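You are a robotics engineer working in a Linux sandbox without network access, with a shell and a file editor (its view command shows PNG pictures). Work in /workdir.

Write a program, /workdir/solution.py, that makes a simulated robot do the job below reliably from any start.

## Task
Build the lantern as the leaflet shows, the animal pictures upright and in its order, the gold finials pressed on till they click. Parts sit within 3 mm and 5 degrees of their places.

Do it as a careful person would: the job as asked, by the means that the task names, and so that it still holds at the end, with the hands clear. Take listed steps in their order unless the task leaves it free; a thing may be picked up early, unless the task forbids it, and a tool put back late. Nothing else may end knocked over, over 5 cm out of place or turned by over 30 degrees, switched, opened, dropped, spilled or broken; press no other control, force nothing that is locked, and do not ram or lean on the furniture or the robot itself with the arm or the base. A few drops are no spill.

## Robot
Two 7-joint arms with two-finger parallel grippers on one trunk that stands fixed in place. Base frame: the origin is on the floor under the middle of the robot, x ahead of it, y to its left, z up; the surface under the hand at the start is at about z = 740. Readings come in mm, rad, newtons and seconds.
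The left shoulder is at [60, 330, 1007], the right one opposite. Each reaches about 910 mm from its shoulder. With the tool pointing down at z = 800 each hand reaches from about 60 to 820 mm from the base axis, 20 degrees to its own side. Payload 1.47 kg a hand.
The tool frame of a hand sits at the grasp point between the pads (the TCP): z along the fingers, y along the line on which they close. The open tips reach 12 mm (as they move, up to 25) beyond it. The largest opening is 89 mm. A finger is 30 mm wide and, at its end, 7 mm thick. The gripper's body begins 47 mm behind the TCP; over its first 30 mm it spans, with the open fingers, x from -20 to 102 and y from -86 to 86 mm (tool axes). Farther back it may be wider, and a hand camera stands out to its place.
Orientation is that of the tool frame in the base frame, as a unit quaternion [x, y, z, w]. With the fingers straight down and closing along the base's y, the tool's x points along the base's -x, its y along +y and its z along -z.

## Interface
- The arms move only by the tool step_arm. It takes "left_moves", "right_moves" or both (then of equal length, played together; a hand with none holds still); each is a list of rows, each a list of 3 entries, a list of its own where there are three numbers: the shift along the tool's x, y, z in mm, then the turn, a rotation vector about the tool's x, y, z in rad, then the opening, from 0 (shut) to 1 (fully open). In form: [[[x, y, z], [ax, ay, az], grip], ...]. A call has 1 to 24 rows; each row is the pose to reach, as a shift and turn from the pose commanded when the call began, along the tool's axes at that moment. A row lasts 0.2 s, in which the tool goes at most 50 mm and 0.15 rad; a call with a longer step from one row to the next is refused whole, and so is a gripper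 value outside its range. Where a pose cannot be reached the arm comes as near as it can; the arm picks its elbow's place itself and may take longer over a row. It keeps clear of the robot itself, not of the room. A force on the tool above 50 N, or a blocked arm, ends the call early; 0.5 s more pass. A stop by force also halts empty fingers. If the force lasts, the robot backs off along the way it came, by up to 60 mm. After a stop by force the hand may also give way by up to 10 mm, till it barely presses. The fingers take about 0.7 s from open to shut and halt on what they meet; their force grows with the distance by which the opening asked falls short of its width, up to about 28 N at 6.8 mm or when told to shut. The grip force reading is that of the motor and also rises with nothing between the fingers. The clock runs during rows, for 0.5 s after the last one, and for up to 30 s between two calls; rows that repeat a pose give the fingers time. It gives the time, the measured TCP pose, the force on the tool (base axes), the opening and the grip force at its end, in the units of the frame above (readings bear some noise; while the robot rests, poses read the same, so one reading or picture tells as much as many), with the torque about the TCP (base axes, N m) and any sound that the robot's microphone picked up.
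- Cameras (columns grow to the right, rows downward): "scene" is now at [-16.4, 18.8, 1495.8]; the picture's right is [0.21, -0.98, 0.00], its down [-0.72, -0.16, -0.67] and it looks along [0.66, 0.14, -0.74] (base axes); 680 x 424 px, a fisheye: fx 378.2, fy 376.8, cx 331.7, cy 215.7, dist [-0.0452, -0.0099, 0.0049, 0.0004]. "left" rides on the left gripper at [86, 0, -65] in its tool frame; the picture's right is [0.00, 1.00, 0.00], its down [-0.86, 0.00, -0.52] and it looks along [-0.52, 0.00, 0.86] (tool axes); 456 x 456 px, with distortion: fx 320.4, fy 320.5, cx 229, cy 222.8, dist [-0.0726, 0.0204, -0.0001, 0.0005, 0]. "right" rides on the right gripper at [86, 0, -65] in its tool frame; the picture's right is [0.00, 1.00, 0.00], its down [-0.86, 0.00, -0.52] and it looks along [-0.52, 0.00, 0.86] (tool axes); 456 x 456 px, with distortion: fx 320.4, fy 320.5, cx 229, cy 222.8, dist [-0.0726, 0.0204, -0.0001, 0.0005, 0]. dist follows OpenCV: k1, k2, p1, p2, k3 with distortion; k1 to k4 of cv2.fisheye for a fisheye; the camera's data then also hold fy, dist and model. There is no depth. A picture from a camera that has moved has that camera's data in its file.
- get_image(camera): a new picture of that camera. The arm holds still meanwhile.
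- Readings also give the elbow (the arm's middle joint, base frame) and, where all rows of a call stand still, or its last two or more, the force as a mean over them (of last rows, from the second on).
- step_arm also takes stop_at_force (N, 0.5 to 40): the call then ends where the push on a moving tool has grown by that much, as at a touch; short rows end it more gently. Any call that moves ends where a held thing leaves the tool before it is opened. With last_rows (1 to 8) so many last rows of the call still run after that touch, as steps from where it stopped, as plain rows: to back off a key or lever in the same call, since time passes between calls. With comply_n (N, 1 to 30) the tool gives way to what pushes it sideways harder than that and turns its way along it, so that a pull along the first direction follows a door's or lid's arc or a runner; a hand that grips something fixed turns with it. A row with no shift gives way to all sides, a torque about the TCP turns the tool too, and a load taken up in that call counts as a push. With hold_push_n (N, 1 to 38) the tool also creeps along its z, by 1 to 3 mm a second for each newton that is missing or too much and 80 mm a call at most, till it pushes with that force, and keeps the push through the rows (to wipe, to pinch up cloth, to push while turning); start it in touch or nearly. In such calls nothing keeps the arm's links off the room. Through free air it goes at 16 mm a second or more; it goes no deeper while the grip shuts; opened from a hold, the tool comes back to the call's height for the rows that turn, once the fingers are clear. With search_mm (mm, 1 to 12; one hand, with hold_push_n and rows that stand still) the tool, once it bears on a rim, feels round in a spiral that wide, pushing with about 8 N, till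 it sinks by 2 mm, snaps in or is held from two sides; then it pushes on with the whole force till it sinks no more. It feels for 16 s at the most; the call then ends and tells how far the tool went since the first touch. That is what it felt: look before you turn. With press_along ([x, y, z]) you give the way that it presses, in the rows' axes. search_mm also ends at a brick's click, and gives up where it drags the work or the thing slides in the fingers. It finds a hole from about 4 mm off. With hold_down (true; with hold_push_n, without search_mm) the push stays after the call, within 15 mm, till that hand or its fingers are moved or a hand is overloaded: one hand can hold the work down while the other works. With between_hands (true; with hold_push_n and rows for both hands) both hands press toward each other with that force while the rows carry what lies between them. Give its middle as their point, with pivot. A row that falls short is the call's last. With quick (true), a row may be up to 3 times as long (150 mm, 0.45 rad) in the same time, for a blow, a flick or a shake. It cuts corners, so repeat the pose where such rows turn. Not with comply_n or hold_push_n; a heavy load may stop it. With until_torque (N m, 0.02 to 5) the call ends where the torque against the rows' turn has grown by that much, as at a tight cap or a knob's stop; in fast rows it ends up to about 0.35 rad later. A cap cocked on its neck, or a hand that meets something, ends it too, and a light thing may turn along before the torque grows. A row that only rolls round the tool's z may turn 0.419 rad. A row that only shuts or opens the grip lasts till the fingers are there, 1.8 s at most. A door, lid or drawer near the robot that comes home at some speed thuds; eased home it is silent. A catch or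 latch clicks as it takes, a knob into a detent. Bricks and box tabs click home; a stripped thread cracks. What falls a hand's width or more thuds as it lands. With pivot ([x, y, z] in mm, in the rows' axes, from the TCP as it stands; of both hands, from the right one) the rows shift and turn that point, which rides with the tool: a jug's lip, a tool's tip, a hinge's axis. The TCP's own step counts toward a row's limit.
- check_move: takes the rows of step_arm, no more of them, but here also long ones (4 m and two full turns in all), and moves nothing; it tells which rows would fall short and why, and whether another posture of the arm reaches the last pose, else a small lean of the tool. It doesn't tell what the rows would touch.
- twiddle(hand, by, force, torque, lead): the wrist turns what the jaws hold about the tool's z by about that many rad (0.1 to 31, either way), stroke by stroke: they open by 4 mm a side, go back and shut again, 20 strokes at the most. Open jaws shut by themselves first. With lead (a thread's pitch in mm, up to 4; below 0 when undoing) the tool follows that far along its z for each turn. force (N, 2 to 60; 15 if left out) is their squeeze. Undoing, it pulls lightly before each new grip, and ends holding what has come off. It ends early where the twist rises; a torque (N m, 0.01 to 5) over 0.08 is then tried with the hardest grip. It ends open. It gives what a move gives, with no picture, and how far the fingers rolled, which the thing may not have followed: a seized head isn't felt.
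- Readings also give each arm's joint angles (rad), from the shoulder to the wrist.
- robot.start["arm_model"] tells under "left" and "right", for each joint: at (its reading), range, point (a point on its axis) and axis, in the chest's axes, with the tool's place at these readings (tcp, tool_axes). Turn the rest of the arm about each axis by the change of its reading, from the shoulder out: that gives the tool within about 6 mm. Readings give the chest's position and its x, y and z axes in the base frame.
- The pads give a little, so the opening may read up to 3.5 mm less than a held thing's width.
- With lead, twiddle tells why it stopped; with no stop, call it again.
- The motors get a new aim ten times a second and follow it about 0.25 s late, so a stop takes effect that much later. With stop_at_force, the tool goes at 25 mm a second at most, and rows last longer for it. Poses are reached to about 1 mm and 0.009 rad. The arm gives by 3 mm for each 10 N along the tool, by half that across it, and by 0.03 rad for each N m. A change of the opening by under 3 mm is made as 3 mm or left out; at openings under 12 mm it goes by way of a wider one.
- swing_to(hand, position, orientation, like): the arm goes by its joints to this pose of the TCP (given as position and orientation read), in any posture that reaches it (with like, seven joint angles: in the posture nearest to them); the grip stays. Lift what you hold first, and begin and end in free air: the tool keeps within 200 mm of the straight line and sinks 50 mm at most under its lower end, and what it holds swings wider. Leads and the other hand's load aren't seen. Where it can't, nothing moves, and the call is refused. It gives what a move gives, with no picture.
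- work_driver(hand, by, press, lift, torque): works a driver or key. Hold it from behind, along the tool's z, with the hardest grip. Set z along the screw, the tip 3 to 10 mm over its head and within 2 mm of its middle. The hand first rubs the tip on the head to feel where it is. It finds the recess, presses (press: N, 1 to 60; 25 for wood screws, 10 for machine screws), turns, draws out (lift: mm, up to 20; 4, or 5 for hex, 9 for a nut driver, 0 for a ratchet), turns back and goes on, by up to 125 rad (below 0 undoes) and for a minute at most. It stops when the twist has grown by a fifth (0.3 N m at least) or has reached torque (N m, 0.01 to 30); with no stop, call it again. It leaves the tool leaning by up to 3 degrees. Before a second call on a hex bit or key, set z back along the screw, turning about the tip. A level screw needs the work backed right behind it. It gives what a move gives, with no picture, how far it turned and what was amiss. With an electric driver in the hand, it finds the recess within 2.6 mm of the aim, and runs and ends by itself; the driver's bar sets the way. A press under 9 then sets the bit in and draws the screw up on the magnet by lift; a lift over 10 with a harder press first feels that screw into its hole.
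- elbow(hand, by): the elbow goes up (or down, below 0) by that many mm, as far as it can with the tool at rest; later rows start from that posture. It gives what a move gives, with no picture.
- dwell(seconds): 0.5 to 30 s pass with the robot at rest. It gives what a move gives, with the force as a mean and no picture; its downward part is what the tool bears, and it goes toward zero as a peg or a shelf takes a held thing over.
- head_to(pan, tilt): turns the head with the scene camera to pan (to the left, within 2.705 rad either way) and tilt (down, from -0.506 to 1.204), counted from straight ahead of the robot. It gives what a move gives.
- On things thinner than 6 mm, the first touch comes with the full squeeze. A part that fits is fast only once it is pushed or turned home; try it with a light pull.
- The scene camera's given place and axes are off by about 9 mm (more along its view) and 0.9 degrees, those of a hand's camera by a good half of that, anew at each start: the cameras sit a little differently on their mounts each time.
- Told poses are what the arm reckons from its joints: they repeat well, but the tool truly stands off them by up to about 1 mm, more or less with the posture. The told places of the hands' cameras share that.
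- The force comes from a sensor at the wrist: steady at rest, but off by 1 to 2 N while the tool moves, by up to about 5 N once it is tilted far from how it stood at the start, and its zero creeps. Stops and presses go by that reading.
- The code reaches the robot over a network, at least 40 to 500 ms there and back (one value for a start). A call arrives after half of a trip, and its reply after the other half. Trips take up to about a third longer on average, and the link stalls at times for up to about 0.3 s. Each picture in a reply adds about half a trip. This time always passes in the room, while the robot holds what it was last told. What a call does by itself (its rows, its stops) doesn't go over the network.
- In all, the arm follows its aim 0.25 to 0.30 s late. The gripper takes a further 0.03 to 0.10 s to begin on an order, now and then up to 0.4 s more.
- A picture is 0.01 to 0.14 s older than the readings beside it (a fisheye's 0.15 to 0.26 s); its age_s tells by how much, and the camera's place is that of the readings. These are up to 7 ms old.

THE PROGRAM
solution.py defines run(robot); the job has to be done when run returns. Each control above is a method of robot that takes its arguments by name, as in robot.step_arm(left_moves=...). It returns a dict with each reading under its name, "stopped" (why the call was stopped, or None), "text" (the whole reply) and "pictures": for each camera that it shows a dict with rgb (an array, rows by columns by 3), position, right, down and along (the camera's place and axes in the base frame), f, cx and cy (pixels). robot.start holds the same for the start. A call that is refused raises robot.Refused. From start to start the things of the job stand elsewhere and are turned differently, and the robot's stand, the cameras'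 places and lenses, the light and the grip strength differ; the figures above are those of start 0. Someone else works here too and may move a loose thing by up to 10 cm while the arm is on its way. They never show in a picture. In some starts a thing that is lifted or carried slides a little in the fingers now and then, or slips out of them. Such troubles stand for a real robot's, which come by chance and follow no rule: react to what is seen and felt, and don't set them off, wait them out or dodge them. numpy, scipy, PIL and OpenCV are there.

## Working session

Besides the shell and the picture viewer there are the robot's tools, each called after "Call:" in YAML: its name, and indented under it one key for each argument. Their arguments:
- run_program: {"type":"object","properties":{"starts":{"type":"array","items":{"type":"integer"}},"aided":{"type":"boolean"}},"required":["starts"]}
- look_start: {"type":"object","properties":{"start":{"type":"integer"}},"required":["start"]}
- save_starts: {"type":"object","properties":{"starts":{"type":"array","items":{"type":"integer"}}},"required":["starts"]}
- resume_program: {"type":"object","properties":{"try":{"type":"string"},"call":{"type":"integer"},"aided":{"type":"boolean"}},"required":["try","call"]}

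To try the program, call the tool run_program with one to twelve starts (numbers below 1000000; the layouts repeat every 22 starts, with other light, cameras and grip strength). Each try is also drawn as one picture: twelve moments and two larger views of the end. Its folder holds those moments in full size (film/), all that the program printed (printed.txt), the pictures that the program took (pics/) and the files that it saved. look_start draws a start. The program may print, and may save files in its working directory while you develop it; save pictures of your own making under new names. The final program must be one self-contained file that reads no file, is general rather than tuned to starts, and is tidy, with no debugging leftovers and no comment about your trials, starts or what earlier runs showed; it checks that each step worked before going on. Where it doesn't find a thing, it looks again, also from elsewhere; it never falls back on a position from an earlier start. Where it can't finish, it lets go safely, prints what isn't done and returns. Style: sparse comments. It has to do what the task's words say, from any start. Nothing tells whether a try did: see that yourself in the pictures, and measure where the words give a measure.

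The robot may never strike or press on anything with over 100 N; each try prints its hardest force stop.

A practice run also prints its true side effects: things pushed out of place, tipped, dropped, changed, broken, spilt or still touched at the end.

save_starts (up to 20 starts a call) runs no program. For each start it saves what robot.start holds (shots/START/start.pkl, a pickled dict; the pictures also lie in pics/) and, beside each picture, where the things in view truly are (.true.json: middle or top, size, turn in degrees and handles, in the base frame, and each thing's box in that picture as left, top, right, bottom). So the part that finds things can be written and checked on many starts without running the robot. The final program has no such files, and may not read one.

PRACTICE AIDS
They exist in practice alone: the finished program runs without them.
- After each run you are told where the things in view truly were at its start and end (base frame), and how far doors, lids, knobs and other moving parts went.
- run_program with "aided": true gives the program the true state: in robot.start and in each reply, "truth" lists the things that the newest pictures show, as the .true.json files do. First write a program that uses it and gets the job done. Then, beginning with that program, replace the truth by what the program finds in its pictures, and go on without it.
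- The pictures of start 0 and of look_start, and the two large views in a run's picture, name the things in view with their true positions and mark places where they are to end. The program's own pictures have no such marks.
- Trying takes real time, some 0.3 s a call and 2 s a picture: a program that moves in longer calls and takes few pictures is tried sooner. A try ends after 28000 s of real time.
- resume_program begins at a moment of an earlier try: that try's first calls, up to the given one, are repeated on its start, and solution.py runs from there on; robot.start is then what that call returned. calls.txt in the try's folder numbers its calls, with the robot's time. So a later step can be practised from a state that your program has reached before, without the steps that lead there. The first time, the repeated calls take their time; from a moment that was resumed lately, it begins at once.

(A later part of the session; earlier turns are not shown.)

```bash
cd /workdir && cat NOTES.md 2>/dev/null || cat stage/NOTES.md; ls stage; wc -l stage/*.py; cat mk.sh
```

```text
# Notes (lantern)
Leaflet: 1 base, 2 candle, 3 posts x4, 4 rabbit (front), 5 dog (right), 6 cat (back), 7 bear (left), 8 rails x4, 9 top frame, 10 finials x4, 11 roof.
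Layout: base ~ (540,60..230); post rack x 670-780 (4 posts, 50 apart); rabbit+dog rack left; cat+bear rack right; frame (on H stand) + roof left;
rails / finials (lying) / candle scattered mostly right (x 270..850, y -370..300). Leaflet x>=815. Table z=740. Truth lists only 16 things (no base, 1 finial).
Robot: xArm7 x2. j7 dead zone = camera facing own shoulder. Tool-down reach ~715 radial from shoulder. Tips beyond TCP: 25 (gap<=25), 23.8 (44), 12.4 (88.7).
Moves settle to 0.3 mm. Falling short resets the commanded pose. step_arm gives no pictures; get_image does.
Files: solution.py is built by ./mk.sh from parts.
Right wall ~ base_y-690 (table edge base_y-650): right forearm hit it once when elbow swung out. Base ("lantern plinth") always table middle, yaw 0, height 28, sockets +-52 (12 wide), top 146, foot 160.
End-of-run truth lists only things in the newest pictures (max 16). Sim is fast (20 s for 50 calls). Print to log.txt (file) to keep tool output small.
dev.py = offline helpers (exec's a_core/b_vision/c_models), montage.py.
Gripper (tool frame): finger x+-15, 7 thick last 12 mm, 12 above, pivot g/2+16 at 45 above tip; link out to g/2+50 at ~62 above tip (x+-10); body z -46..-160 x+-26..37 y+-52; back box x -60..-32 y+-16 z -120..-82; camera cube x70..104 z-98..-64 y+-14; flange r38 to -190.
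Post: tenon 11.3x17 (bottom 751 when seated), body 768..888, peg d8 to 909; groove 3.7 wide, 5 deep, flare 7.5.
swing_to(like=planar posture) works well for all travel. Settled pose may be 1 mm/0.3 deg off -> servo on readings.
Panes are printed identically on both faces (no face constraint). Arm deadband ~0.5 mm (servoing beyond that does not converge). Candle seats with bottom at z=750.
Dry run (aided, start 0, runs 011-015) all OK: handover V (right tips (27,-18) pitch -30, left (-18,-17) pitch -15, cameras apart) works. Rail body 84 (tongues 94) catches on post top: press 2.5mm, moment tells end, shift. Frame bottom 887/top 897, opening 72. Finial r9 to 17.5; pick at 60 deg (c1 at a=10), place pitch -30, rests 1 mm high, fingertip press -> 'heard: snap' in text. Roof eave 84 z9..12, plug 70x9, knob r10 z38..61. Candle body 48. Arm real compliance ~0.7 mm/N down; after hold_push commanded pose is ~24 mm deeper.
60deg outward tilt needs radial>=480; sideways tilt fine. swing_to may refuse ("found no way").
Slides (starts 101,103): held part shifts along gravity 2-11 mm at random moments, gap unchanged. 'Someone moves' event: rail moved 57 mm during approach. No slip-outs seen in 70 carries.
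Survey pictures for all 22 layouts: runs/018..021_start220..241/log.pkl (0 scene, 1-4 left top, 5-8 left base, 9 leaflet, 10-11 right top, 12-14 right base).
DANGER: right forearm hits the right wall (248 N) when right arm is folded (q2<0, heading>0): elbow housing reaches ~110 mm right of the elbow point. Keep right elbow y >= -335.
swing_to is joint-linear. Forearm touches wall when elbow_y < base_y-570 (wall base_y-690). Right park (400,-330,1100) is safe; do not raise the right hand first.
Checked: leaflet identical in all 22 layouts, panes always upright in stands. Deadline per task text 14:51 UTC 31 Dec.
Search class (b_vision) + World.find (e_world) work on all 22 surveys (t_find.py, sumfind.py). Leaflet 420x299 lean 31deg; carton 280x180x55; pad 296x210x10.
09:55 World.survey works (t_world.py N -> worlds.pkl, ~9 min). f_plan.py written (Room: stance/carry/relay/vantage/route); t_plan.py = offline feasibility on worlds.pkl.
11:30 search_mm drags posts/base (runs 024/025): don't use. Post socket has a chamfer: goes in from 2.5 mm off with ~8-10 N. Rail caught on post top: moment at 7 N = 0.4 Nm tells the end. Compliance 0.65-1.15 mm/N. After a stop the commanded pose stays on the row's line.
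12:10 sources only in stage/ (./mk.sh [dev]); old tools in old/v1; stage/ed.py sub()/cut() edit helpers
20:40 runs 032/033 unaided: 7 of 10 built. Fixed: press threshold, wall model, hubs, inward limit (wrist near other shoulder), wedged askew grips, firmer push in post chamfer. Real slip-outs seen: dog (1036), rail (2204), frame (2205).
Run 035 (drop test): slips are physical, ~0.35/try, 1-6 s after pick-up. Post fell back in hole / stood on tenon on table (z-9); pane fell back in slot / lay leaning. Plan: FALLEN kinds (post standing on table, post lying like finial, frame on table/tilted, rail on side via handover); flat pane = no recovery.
a_geo.py
b_vision.py
c_models.py
d_arms.py
e_world.py
ed.py
exp1.py
exp2.py
exp3.py
exp4.py
f_plan.py
g_job.py
rp.py
t1.py
t10.py
t11.py
t12.py
t13.py
t14.py
t15.py
t16.py
t2.py
t3.py
t4.py
t5.py
t6.py
t7.py
t8.py
t9.py
x_dev.py
   186 stage/a_geo.py
   343 stage/b_vision.py
   201 stage/c_models.py
   165 stage/d_arms.py
   112 stage/e_world.py
     5 stage/ed.py
    27 stage/exp1.py
    25 stage/exp2.py
    35 stage/exp3.py
    27 stage/exp4.py
   214 stage/f_plan.py
   515 stage/g_job.py
    72 stage/rp.py
     6 stage/t1.py
    12 stage/t10.py
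    12 stage/t11.py
    27 stage/t12.py
    32 stage/t13.py
    11 stage/t14.py
     8 stage/t15.py
     9 stage/t16.py
     9 stage/t2.py
    21 stage/t3.py
     7 stage/t4.py
    15 stage/t5.py
    18 stage/t6.py
    27 stage/t7.py
    48 stage/t8.py
    15 stage/t9.py
   121 stage/x_dev.py
  2325 total
#!/bin/bash
# ./mk.sh [dev]
cd /workdir/stage
cat a_geo.py b_vision.py c_models.py d_arms.py e_world.py f_plan.py g_job.py ${1:+x_dev.py} > /workdir/solution.py
python3 -m py_compile /workdir/solution.py && wc -l /workdir/solution.py
```

```bash
cd /workdir/stage && cat a_geo.py b_vision.py
```

```text
import re
from functools import lru_cache
from itertools import combinations, product

import cv2
import numpy as np
from scipy.spatial.transform import Rotation

TABLE = 740.0
FULL_GAP = 89.0
EX, EY, EZ = np.eye(3)
DOWN = np.diag([-1.0, 1.0, -1.0])
rad = np.radians


class Trouble(Exception):
    """A step did not work and may be tried again."""


class Refusal(Trouble):
    """The robot refused a call."""


class Lost(Trouble):
    """A part is not where it should be."""

    def __init__(self, part):
        super().__init__('it went astray')
        self.part = part


# ---------------------------------------------------------------- geometry

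def vec(*v):
    return np.array(v, float)


def norm(v):
    return float(np.sqrt(np.dot(v, v)))


def unit(v):
    return np.asarray(v, float) / norm(v)


def cross(a, b):
    return vec(a[1] * b[2] - a[2] * b[1], a[2] * b[0] - a[0] * b[2], a[0] * b[1] - a[1] * b[0])


def rot(v):
    return cv2.Rodrigues(np.asarray(v, float))[0]


def rotvec(R):
    return Rotation.from_matrix(R).as_rotvec()


def wrap(a, period=2 * np.pi):
    return (a + period / 2) % period - period / 2


def angle(a, b):
    return float(np.arctan2(norm(cross(a, b)), np.dot(a, b)))


def align(a, b):
    """Rotation vector of the shortest turn that takes direction a to b."""
    c = cross(a, b)
    return c / norm(c) * angle(a, b) if norm(c) > 1e-9 else np.zeros(3)


def heading(v):
    return float(np.arctan2(v[1], v[0]))


def pose(p=(0, 0, 0), R=None):
    T = np.eye(4)
    T[:3, 3] = p
    if R is not None:
        T[:3, :3] = R
    return T


def shift(x=0.0, y=0.0, z=0.0):
    return pose((x, y, z))


def turn(v):
    return pose(R=rot(v))


def level(p, yaw):
    return pose(p, rot(yaw * EZ))


def inv(T):
    return pose(-T[:3, :3].T @ T[:3, 3], T[:3, :3].T)


def apply(T, points):
    return np.asarray(points, float) @ T[:3, :3].T + T[:3, 3]


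def pos(T):
    return T[:3, 3].copy()


def yaw_of(T):
    return heading(T[:3, 0])


def tilt_of(T):
    return angle(T[:3, 2], EZ)


def raised(T, dz):
    return shift(z=dz) @ T


def from_above(p, yaw, pitch=0.0, roll=0.0):
    """Tool pose with the camera side toward yaw; pitch > 0 lifts the camera side."""
    return pose(p, rot((yaw + np.pi) * EZ) @ DOWN @ rot(pitch * EY) @ rot(roll * EX))


def apart(A, B):
    return norm(pos(A) - pos(B)), norm(rotvec(A[:3, :3].T @ B[:3, :3]))


def between(A, B, step):
    """Poses on the straight way from A to B, at most `step` mm apart."""
    distance, bend = apart(A, B)
    n = max(1, int(np.ceil(max(distance / step, bend / 0.12))))
    axis = rotvec(A[:3, :3].T @ B[:3, :3])
    return [pose(pos(A) + (pos(B) - pos(A)) * s, A[:3, :3] @ rot(axis * s)) for s in np.arange(1, n + 1) / n]


def spun(T, period, count):
    return [turn(period * k / count * EZ) @ T for k in range(count)]


def block(x, y, z):
    """Lowest and highest corner of a box; a single number stands for that far either way."""
    return np.array([(-s, s) if np.isscalar(s) else sorted(s) for s in (x, y, z)], float).T


def corners(b):
    return np.array([(x, y, z) for x in b[:, 0] for y in b[:, 1] for z in b[:, 2]])


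def skin(blocks, spacing):
    """Points spread over the faces of boxes."""
    points = []
    for low, high in blocks:
        step = max(spacing, (high - low).max() / 10)
        grid = np.stack(np.meshgrid(*[np.linspace(a, b, int(np.ceil((b - a) / step)) + 1)
                                      for a, b in zip(low, high)]), -1).reshape(-1, 3)
        points.append(grid[((grid == low) | (grid == high)).any(1)])
    return np.vstack(points)


class Boxes:
    """Boxes in the room, given as groups of (blocks, pose)."""

    def __init__(self, groups):
        items = [(b, T) for blocks, T in groups for b in blocks]
        self.axes = np.array([T[:3, :3] for _, T in items]).reshape(-1, 3, 3)
        self.middle = np.array([apply(T, b.mean(0)) for b, T in items]).reshape(-1, 1, 3)
        self.half = np.array([(b[1] - b[0]) / 2 for b, _ in items]).reshape(-1, 1, 3)

    def distances(self, points, which=slice(None)):
        out = np.abs((points - self.middle[which]) @ self.axes[which]) - self.half[which]
        return np.sqrt((np.maximum(out, 0) ** 2).sum(-1)) + np.minimum(out.max(-1), 0)

    def gaps(self, points, radii=0.0, enough=40.0):
        """For each box its distance from the balls around the points, counted up to `enough`."""
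        middle = (points.min(0) + points.max(0)) / 2
        near = self.distances(middle)[:, 0] < norm(points.max(0) - middle) + np.max(radii) + enough
        return np.r_[np.minimum((self.distances(points, near) - radii).min(1), enough), enough]

    def cut(self, origin, points, grow=1.0):
        """Which of the lines from origin to the points meet a box."""
        start = (origin - self.middle) @ self.axes
        step = (points - origin) @ self.axes + 1e-9
        a, b = (-self.half - grow - start) / step, (self.half + grow - start) / step
        enter, leave = np.minimum(a, b).max(-1), np.maximum(a, b).min(-1)
        return ((enter < leave) & (enter < 1) & (enter > 0)).any(0)


# ---------------------------------------------------------------- pictures

class View:
    """A picture and the pose of its camera: a told pose and a correction to it."""

    def __init__(self, picture, told, camera, hands):
        self.rgb = np.asarray(picture['rgb'], np.float32)
        self.told, self.camera, self.hands = told, camera, hands
        self.focal = vec(picture['f'], picture.get('fy', picture['f']))
        self.centre = vec(picture['cx'], picture['cy'])
        self.dist = np.r_[picture.get('dist', []), np.zeros(5)][:5]
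        self.fisheye = picture.get('model') == 'fisheye'
        self.size = self.rgb.shape[1::-1]
        self.channels = {}
        logs = np.log(cv2.GaussianBlur(self.rgb, (0, 0), 0.7) + 6).transpose(2, 0, 1)
        self.tones = np.stack([logs[0] - logs[1], logs[1] - logs[2], logs.mean(0)], -1)
        self.tones -= camera.wood_tone(self.tones[::3, ::3].reshape(-1, 3))
        light = self.tones[..., 2]
        self.tones[..., 1] += 0.12 * np.maximum(light, -0.8) + 0.3 * np.clip(light - 0.25, 0, 0.4)

    @property
    def T(self):
        return self.told @ self.camera.fix

    def pixels(self, P):
        """Pixels of points given in the camera's frame."""
        xy = P[:, :2] / np.maximum(P[:, 2:], 1.0)
        r2 = (xy ** 2).sum(1, keepdims=True) + 1e-12
        k = self.dist
        if self.fisheye:
            t2 = np.arctan(np.sqrt(r2)) ** 2
            xy = xy * np.sqrt(t2 / r2) * (1 + t2 * (k[0] + t2 * (k[1] + t2 * (k[2] + t2 * k[3]))))
        else:
            r2 = np.minimum(r2, 1.5)
            xy = (xy * (1 + r2 * (k[0] + r2 * (k[1] + r2 * k[4])) + 2 * (k[2] * xy[:, 1:] + k[3] * xy[:, :1]))
                  + r2 * vec(k[3], k[2]))
        return xy * self.focal + self.centre

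    def project(self, points):
        return self.pixels(apply(inv(self.T), np.reshape(points, (-1, 3))))

    def on_level(self, uv, z):
        """Where the pixels' rays meet the height z."""
        K = np.array([[self.focal[0], 0, self.centre[0]], [0, self.focal[1], self.centre[1]], [0, 0, 1]])
        uv = np.array(uv, float).reshape(-1, 1, 2)
        xy = cv2.fisheye.undistortPoints(uv, K, self.dist[:4]) if self.fisheye else cv2.undistortPoints(uv, K, self.dist)
        rays = np.c_[xy.reshape(-1, 2), np.ones(len(uv))] @ self.T[:3, :3].T
        return pos(self.T) + rays * (z - self.T[2, 3]) / np.minimum(rays[:, 2:], -1e-3)

    def inside(self, uv, margin=0):
        return ((uv >= margin) & (uv <= np.array(self.size) - 1 - margin)).all(-1)

    def paint(self, solids):
        """Mask of convex solids, each given by its corners in the camera's frame."""
        canvas = np.zeros(self.size[::-1], np.uint8)
        for P in solids:
            P = P[P[:, 2] > 5]
            if len(P) > 3:
                outline = cv2.convexHull(np.clip(self.pixels(P) * 8, -3e4, 3e4).astype(np.int32))
                cv2.fillConvexPoly(canvas, outline, 1, shift=3)
        return canvas

    def clear(self, groups, z):
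        """Mask of the pixels that see down to the height z past the hands and the groups of (blocks, pose)."""
        width, height = (n // 4 for n in self.size)
        uv = np.stack(np.meshgrid(np.arange(width), np.arange(height)), -1) * 4 + 1.5
        hidden = Boxes(self.hands + groups).cut(pos(self.T), self.on_level(uv, z), 3.0)
        return cv2.resize(np.float32(~hidden).reshape(height, width), self.size, interpolation=cv2.INTER_NEAREST)

    def channel(self, colour):
        """A picture that is near 1 on things of that colour and near 0 on the table."""
        if colour not in self.channels:
            self.channels[colour] = np.float32(COLOURS[colour](*self.tones.transpose(2, 0, 1)))
        return self.channels[colour]


class Camera:
    """What has been learnt about a camera: how it sits on its mount and how it sees the table's wood."""

    def __init__(self):
        self.fix = np.eye(4)
        self.wood = vec(0.28, 0.46, 4.5)
        self.settled = False

    def wood_tone(self, tones):
        spread = vec(0.07, 0.12, 1.0) if self.settled else vec(0.17, 0.24, 0.9)
        wooden = (np.abs(tones - self.wood) < spread).all(1)
        if wooden.mean() < 0.06:
            return self.wood
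        tone = np.median(tones[wooden], 0)
        if not self.settled:
            self.wood, self.settled = tone, True
        return tone


class Shape:
    """Convex solids whose outline is looked for, with the rims of holes in them and the creases round their tops."""

    def __init__(self, colour, solids, blocks, rims=(), creases=()):
        self.colour, self.blocks = colour, blocks
        groups = [np.asarray(g, float) for g in (*solids, *rims, *creases)]
        self.points = np.vstack(groups)
        ends = np.cumsum([0] + [len(g) for g in groups])
        index = [np.arange(a, b) for a, b in zip(ends, ends[1:])]
        self.solids, marks = index[:len(solids)], index[len(solids):]
        self.rims, self.creases = marks[:len(rims)], marks[len(rims):]
        self.middle = (self.points.min(0) + self.points.max(0)) / 2


def lathe(profile, sides=32):
    t = (np.arange(sides) + 0.5) * 2 * np.pi / sides
    return np.vstack([np.c_[r * np.cos(t), r * np.sin(t), np.full(sides, z)] for r, z in profile])


def square(half, z):
    return np.array([(half, half, z), (-half, half, z), (-half, -half, z), (half, -half, z)], float)


def rounded(half, radius, levels):
    t = np.linspace(0, np.pi / 2, 6)
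    arc = np.c_[np.cos(t), np.sin(t)] * radius + half - radius
    ring = np.vstack([arc, arc[::-1] * (-1, 1), -arc, arc[::-1] * (1, -1)])
    return np.vstack([np.c_[ring, np.full(len(ring), z)] for z in levels])


def along_loop(view, P, loop, spacing):
    """Evenly spaced points of a closed loop: their two corners, blend and outward pixel normal."""
    uv = view.pixels(P[loop])
    edge = np.roll(uv, -1, 0) - uv
    length = np.hypot(*edge.T) + 1e-9
    ends = np.cumsum(length)
    count = int(min(ends[-1] / spacing, 600))
    at = (np.arange(count) + 0.5) * ends[-1] / max(count, 1)
    k = np.searchsorted(ends, at)
    part = 1 - (ends[k] - at) / length[k]
    a, b = loop[k], np.roll(loop, -1)[k]
    blend = part * P[a, 2] / (part * P[a, 2] + (1 - part) * P[b, 2])
    side = np.sign((uv[:, 0] * edge[:, 1] - uv[:, 1] * edge[:, 0]).sum())
    return a, b, blend, side * np.c_[edge[k, 1], -edge[k, 0]] / length[k, None]


def find_edges(image, uv, normal, reach):
    """Where along each normal the image falls most steeply, and by how much."""
    steps = np.arange(-reach - 1.5, reach + 1.6, 0.5)
    side = np.c_[-normal[:, 1], normal[:, 0]]
    profile = 0
    for k in (-1, 0, 1):
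        at = ((uv + k * side)[:, None] + normal[:, None] * steps[None, :, None]).astype(np.float32)
        profile = profile + cv2.remap(image, at[..., 0], at[..., 1], cv2.INTER_CUBIC,
                                      borderMode=cv2.BORDER_REPLICATE) / 3
    fall, steps = profile[:, :-4] - profile[:, 4:], steps[2:-2]
    if fall.ndim == 3:
        fall = 2 * np.linalg.norm(fall, axis=2)
    peak = (fall[:, 1:-1] >= fall[:, :-2]) & (fall[:, 1:-1] >= fall[:, 2:])
    k = np.argmax(peak * fall[:, 1:-1] * np.exp(-0.5 * (steps[1:-1] / reach) ** 2), 1) + 1
    rows = np.arange(len(uv))
    a, b, c = fall[rows, k - 1], fall[rows, k], fall[rows, k + 1]
    return steps[k] + 0.25 * np.clip((a - c) / np.minimum(a - 2 * b + c, -1e-6), -1, 1), b * peak[rows, k - 1]


class Sight:
    """A shape as one view should show it, among things (shape, pose) that may hide its edges.

    From close by the creases count too, and a long edge counts no more than a short one.
    """

    def __init__(self, view, shape, others=(), close=False):
        self.view, self.shape, self.close = view, shape, close
        self.screens = Boxes(view.hands + [(s.blocks, T) for s, T in others])
        self.alike = Boxes([(s.blocks, T) for s, T in others if s.colour == shape.colour])

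    def loops(self, P):
        """Each loop of corners with its sort and the picture in which it shows."""
        view, shape = self.view, self.shape
        for sort, loops, image in (('outline', shape.solids, view.channel(shape.colour)),
                                   ('rim', shape.rims, view.channel('hole')),
                                   ('crease', shape.creases * self.close, view.rgb / 90)):
            for loop in loops:
                if P[loop, 2].min() > 5:
                    yield sort, loop, image

    def measure(self, M, reach):
        """Find the edges near where they lie when the shape's pose in the camera's frame is M."""
        view, shape = self.view, self.shape
        P = apply(M, shape.points)
        found = [np.zeros((0, 8))]
        for sort, loop, image in self.loops(P):
            outer, rest = sort == 'outline', [P[s] for s in shape.solids if s is not loop]
            if outer:
                loop = loop[cv2.convexHull(np.float32(P[loop, :2] / P[loop, 2:]), returnPoints=False).ravel()]
            a, b, blend, normal = along_loop(view, P, loop, 2.0)
            points = P[a] + (P[b] - P[a]) * blend[:, None]
            uv = view.pixels(points)
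            keep = np.flatnonzero(view.inside(uv, 5))
            if outer:
                for solids, outs in ((rest, (0, 2)), ([P[c] for c in shape.creases * self.close], (-1.5, -4))):
                    covered = view.paint(solids)
                    for out in outs:
                        u, v = np.rint(uv[keep] + out * normal[keep]).astype(int).T
                        keep = keep[covered[v, u] == 0]
            hidden = self.screens.cut(pos(view.T), apply(view.T, points[keep]))
            keep = keep[~(hidden | outer & self.alike.cut(pos(view.T), apply(view.T, 5 * points[keep])))]
            if len(keep):
                offset, strength = find_edges(image, uv[keep], normal[keep], reach)
                place = (uv[keep] * normal[keep]).sum(1) + offset
                found.append(np.c_[a[keep], b[keep], blend[keep], normal[keep], place, strength,
                                   np.full(len(keep), outer)])
        found = np.vstack(found)
        first, second = found[:, :2].T.astype(int)
        a, b = shape.points[first], shape.points[second]
        self.points, self.normal, self.place = a + (b - a) * found[:, 2:3], found[:, 3:5], found[:, 5]
        self.outer = found[:, 7]
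        self.share = np.minimum(1, 8 / np.bincount(first)[first]) if self.close else np.ones(len(found))
        self.weight = np.clip((found[:, 6] - 0.06) / 0.14, 0, 1) * (0.5 + 0.5 * self.outer)

    def errors(self, M):
        return (self.view.pixels(apply(M, self.points)) * self.normal).sum(1) - self.place

    def evidence(self, T, shifts, upright=1.0):
        """For each shift of the pose T, how plainly the edges then show; those upright in the picture may count less."""
        M = inv(self.view.T) @ T
        self.measure(M, 2)
        weight = self.share * (self.normal ** 2 @ (upright, 1))
        if not len(weight):
            return np.zeros(len(shifts))
        P = apply(M, self.points) + (shifts @ self.view.T[:3, :3])[:, None]
        uv = self.view.pixels(P.reshape(-1, 3)).reshape(len(shifts), -1, 2)

        def fall(image):
            a, b = (cv2.remap(image, np.float32(uv + k * self.normal), None, cv2.INTER_LINEAR) for k in (-1, 1))
            return a - b

        step = np.linalg.norm(fall(self.view.tones), axis=2)
        colour = fall(self.view.channel(self.shape.colour))
        colour = np.where(self.outer, above(colour), np.abs(colour))
        step, colour = step / (step + 0.15), colour / (colour + 0.3)
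        shown = np.where(self.outer, colour * (0.5 + step), step + colour)
        return (shown * self.view.inside(uv, 2)) @ weight


class Fit:
    """Adjusts x, zero beforehand give or take sigma, till the sights lie on the pictures' edges.

    poses(x) gives for each sight its shape's pose in the camera's frame. Blur may swell its outline a little.
    """

    def __init__(self, sights, poses, sigma, reach, start=()):
        if not sights:
            raise Trouble('there is no view of it')
        n, shapes = len(sigma), list(dict.fromkeys(s.shape for s in sights))
        sigma = np.r_[sigma, np.full(len(shapes), 0.3)]
        x = np.zeros(len(sigma))
        x[:len(start)] = start / sigma[:len(start)]

        def errors(y):
            y = y * sigma
            return np.concatenate([s.errors(M) + y[n + shapes.index(s.shape)] * s.outer
                                   for s, M in zip(sights, poses(y[:n]))])

        for reach in [r for r in (30, 22, 15, 10, 7, 5, 3, 2, 2) if r <= reach + 1]:
            for sight, M in zip(sights, poses((x * sigma)[:n])):
                sight.measure(M, reach)
            weight, share = np.hstack([(s.weight, s.share) for s in sights])
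            e = errors(x)
            J = np.column_stack([(errors(x + 0.01 * d) - e) / 0.01 for d in np.eye(len(x))])
            dx = np.zeros(len(x))
            for scale in (0.7 * reach, 0.4 * reach, 0.25 * reach, 0.25 * reach):
                w = weight * share / (1 + ((e + J @ dx) / scale) ** 2) ** 2
                H = J.T @ (J * w[:, None]) + np.eye(len(x))
                dx = -np.linalg.solve(H, J.T @ (w * e) + x)
            x += dx
        self.x, self.swell = (x * sigma)[:n], (x * sigma)[n]
        self.spread = (np.sqrt(np.diag(np.linalg.inv(H))) * sigma)[:n]
        good = (np.abs(e + J @ dx) < 1.2) & (weight > 0.1)
        self.count = int(good.sum())
        self.score = good @ share / max(share.sum(), 12)


def nudge(x):
    return pose(x[:3], rot(x[3:6]))


class Search:
    """Looks over a whole view, at a coarse scale, for a shape in one of its resting poses."""

    def __init__(self, view, shape, rests, groups):
        self.view, self.shape, self.rests = view, shape, rests
        outline = apply(rests[0], shape.points)
        self.width, self.height = norm(np.ptp(outline, axis=0)), apply(rests[0], shape.middle)[2]
        pixels = self.width * view.focal[0] / max(1.2 * (view.T[2, 3] - self.height), 60)
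        self.shrink = int(np.clip(np.ceil(pixels / 75), 1, 8))
        clear = view.clear(groups, outline[:, 2].max())
        self.image, self.clear = (cv2.resize(i, None, fx=1 / self.shrink, fy=1 / self.shrink, interpolation=cv2.INTER_AREA)
                                  for i in (np.minimum(view.channel(shape.colour), 1) * clear, clear))

    def correlate(self, T, span):
        """Slide T over its level, by up to span pixels, to where the shape stands out most.

        Gives by how much it stands out, the share of it that is in view and the pose.
        """
        P = apply(inv(self.view.T) @ T, self.shape.points)
        uv = (self.view.pixels(P) + 0.5) / self.shrink - 0.5
        ring = int(np.clip(np.ptp(uv, axis=0).min() / 6, 2, 4))
        low = np.floor(uv.min(0)).astype(int) - ring - 1
        size = np.ceil(uv.max(0)).astype(int) + ring + 2 - low
        if size.max() > 300 or P[:, 2].min() < 20:
            return 0.0, 0.0, T
        inner = np.zeros(size[::-1], np.uint8)
        for solid in self.shape.solids:
            cv2.fillConvexPoly(inner, cv2.convexHull(np.rint((uv[solid] - low) * 8).astype(np.int32)), 1, shift=3)
        outer = cv2.dilate(inner, np.ones((2 * ring + 1,) * 2, np.uint8)) - inner
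        inner -= cv2.erode(inner, np.ones((2 * ring + 3,) * 2, np.uint8))
        move = np.array([[1, 0, span - low[0]], [0, 1, span - low[1]]], float)
        windows = [cv2.warpAffine(i, move, tuple(int(n) for n in size + 2 * span)) for i in (self.image, self.clear)]
        (around, rim), (within, share) = ([cv2.matchTemplate(w, np.float32(mask) / max(int(mask.sum()), 1), cv2.TM_CCORR)
                                           for w in windows] for mask in (outer, inner))
        _, contrast, _, (u, v) = cv2.minMaxLoc(within / np.maximum(share, 0.6) - around / np.maximum(rim, 0.2))
        middle = apply(T, self.shape.middle)
        there = self.view.on_level(self.view.project(middle) + (vec(u, v) - span) * self.shrink, middle[2])[0]
        return contrast, float(share[v, u]), shift(*(there - middle)) @ T

    def candidates(self, allowed):
        v, u = np.nonzero(cv2.blur(self.image, (2, 2)) > 0.35)
        if not len(u):
            return []
        seeds = self.view.on_level((np.c_[u, v] + 0.5) * self.shrink - 0.5, self.height)
        seeds = seeds[allowed(seeds)]
        _, cell, counts = np.unique(np.floor(seeds[:, :2] / (0.5 * self.width + 15)) @ (1, 1000), False, True, True)
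        found = []
        for k in np.argsort(-counts)[:40]:
            seed = seeds[cell == k].mean(0)
            span = int(0.4 * self.width * self.view.focal[0] / self.shrink / norm(seed - pos(self.view.T))) + 3
            for reach in (span, span // 3 + 2):
                contrast, _, T = max((self.correlate(shift(*(seed - apply(rest, self.shape.middle))[:2]) @ rest, reach)
                                      for rest in self.rests), key=lambda c: c[0])
                seed = apply(T, self.shape.middle)
                if contrast < 0.1 or not allowed(seed[None])[0]:
                    break
            else:
                found.append((contrast, T))
        return found
```

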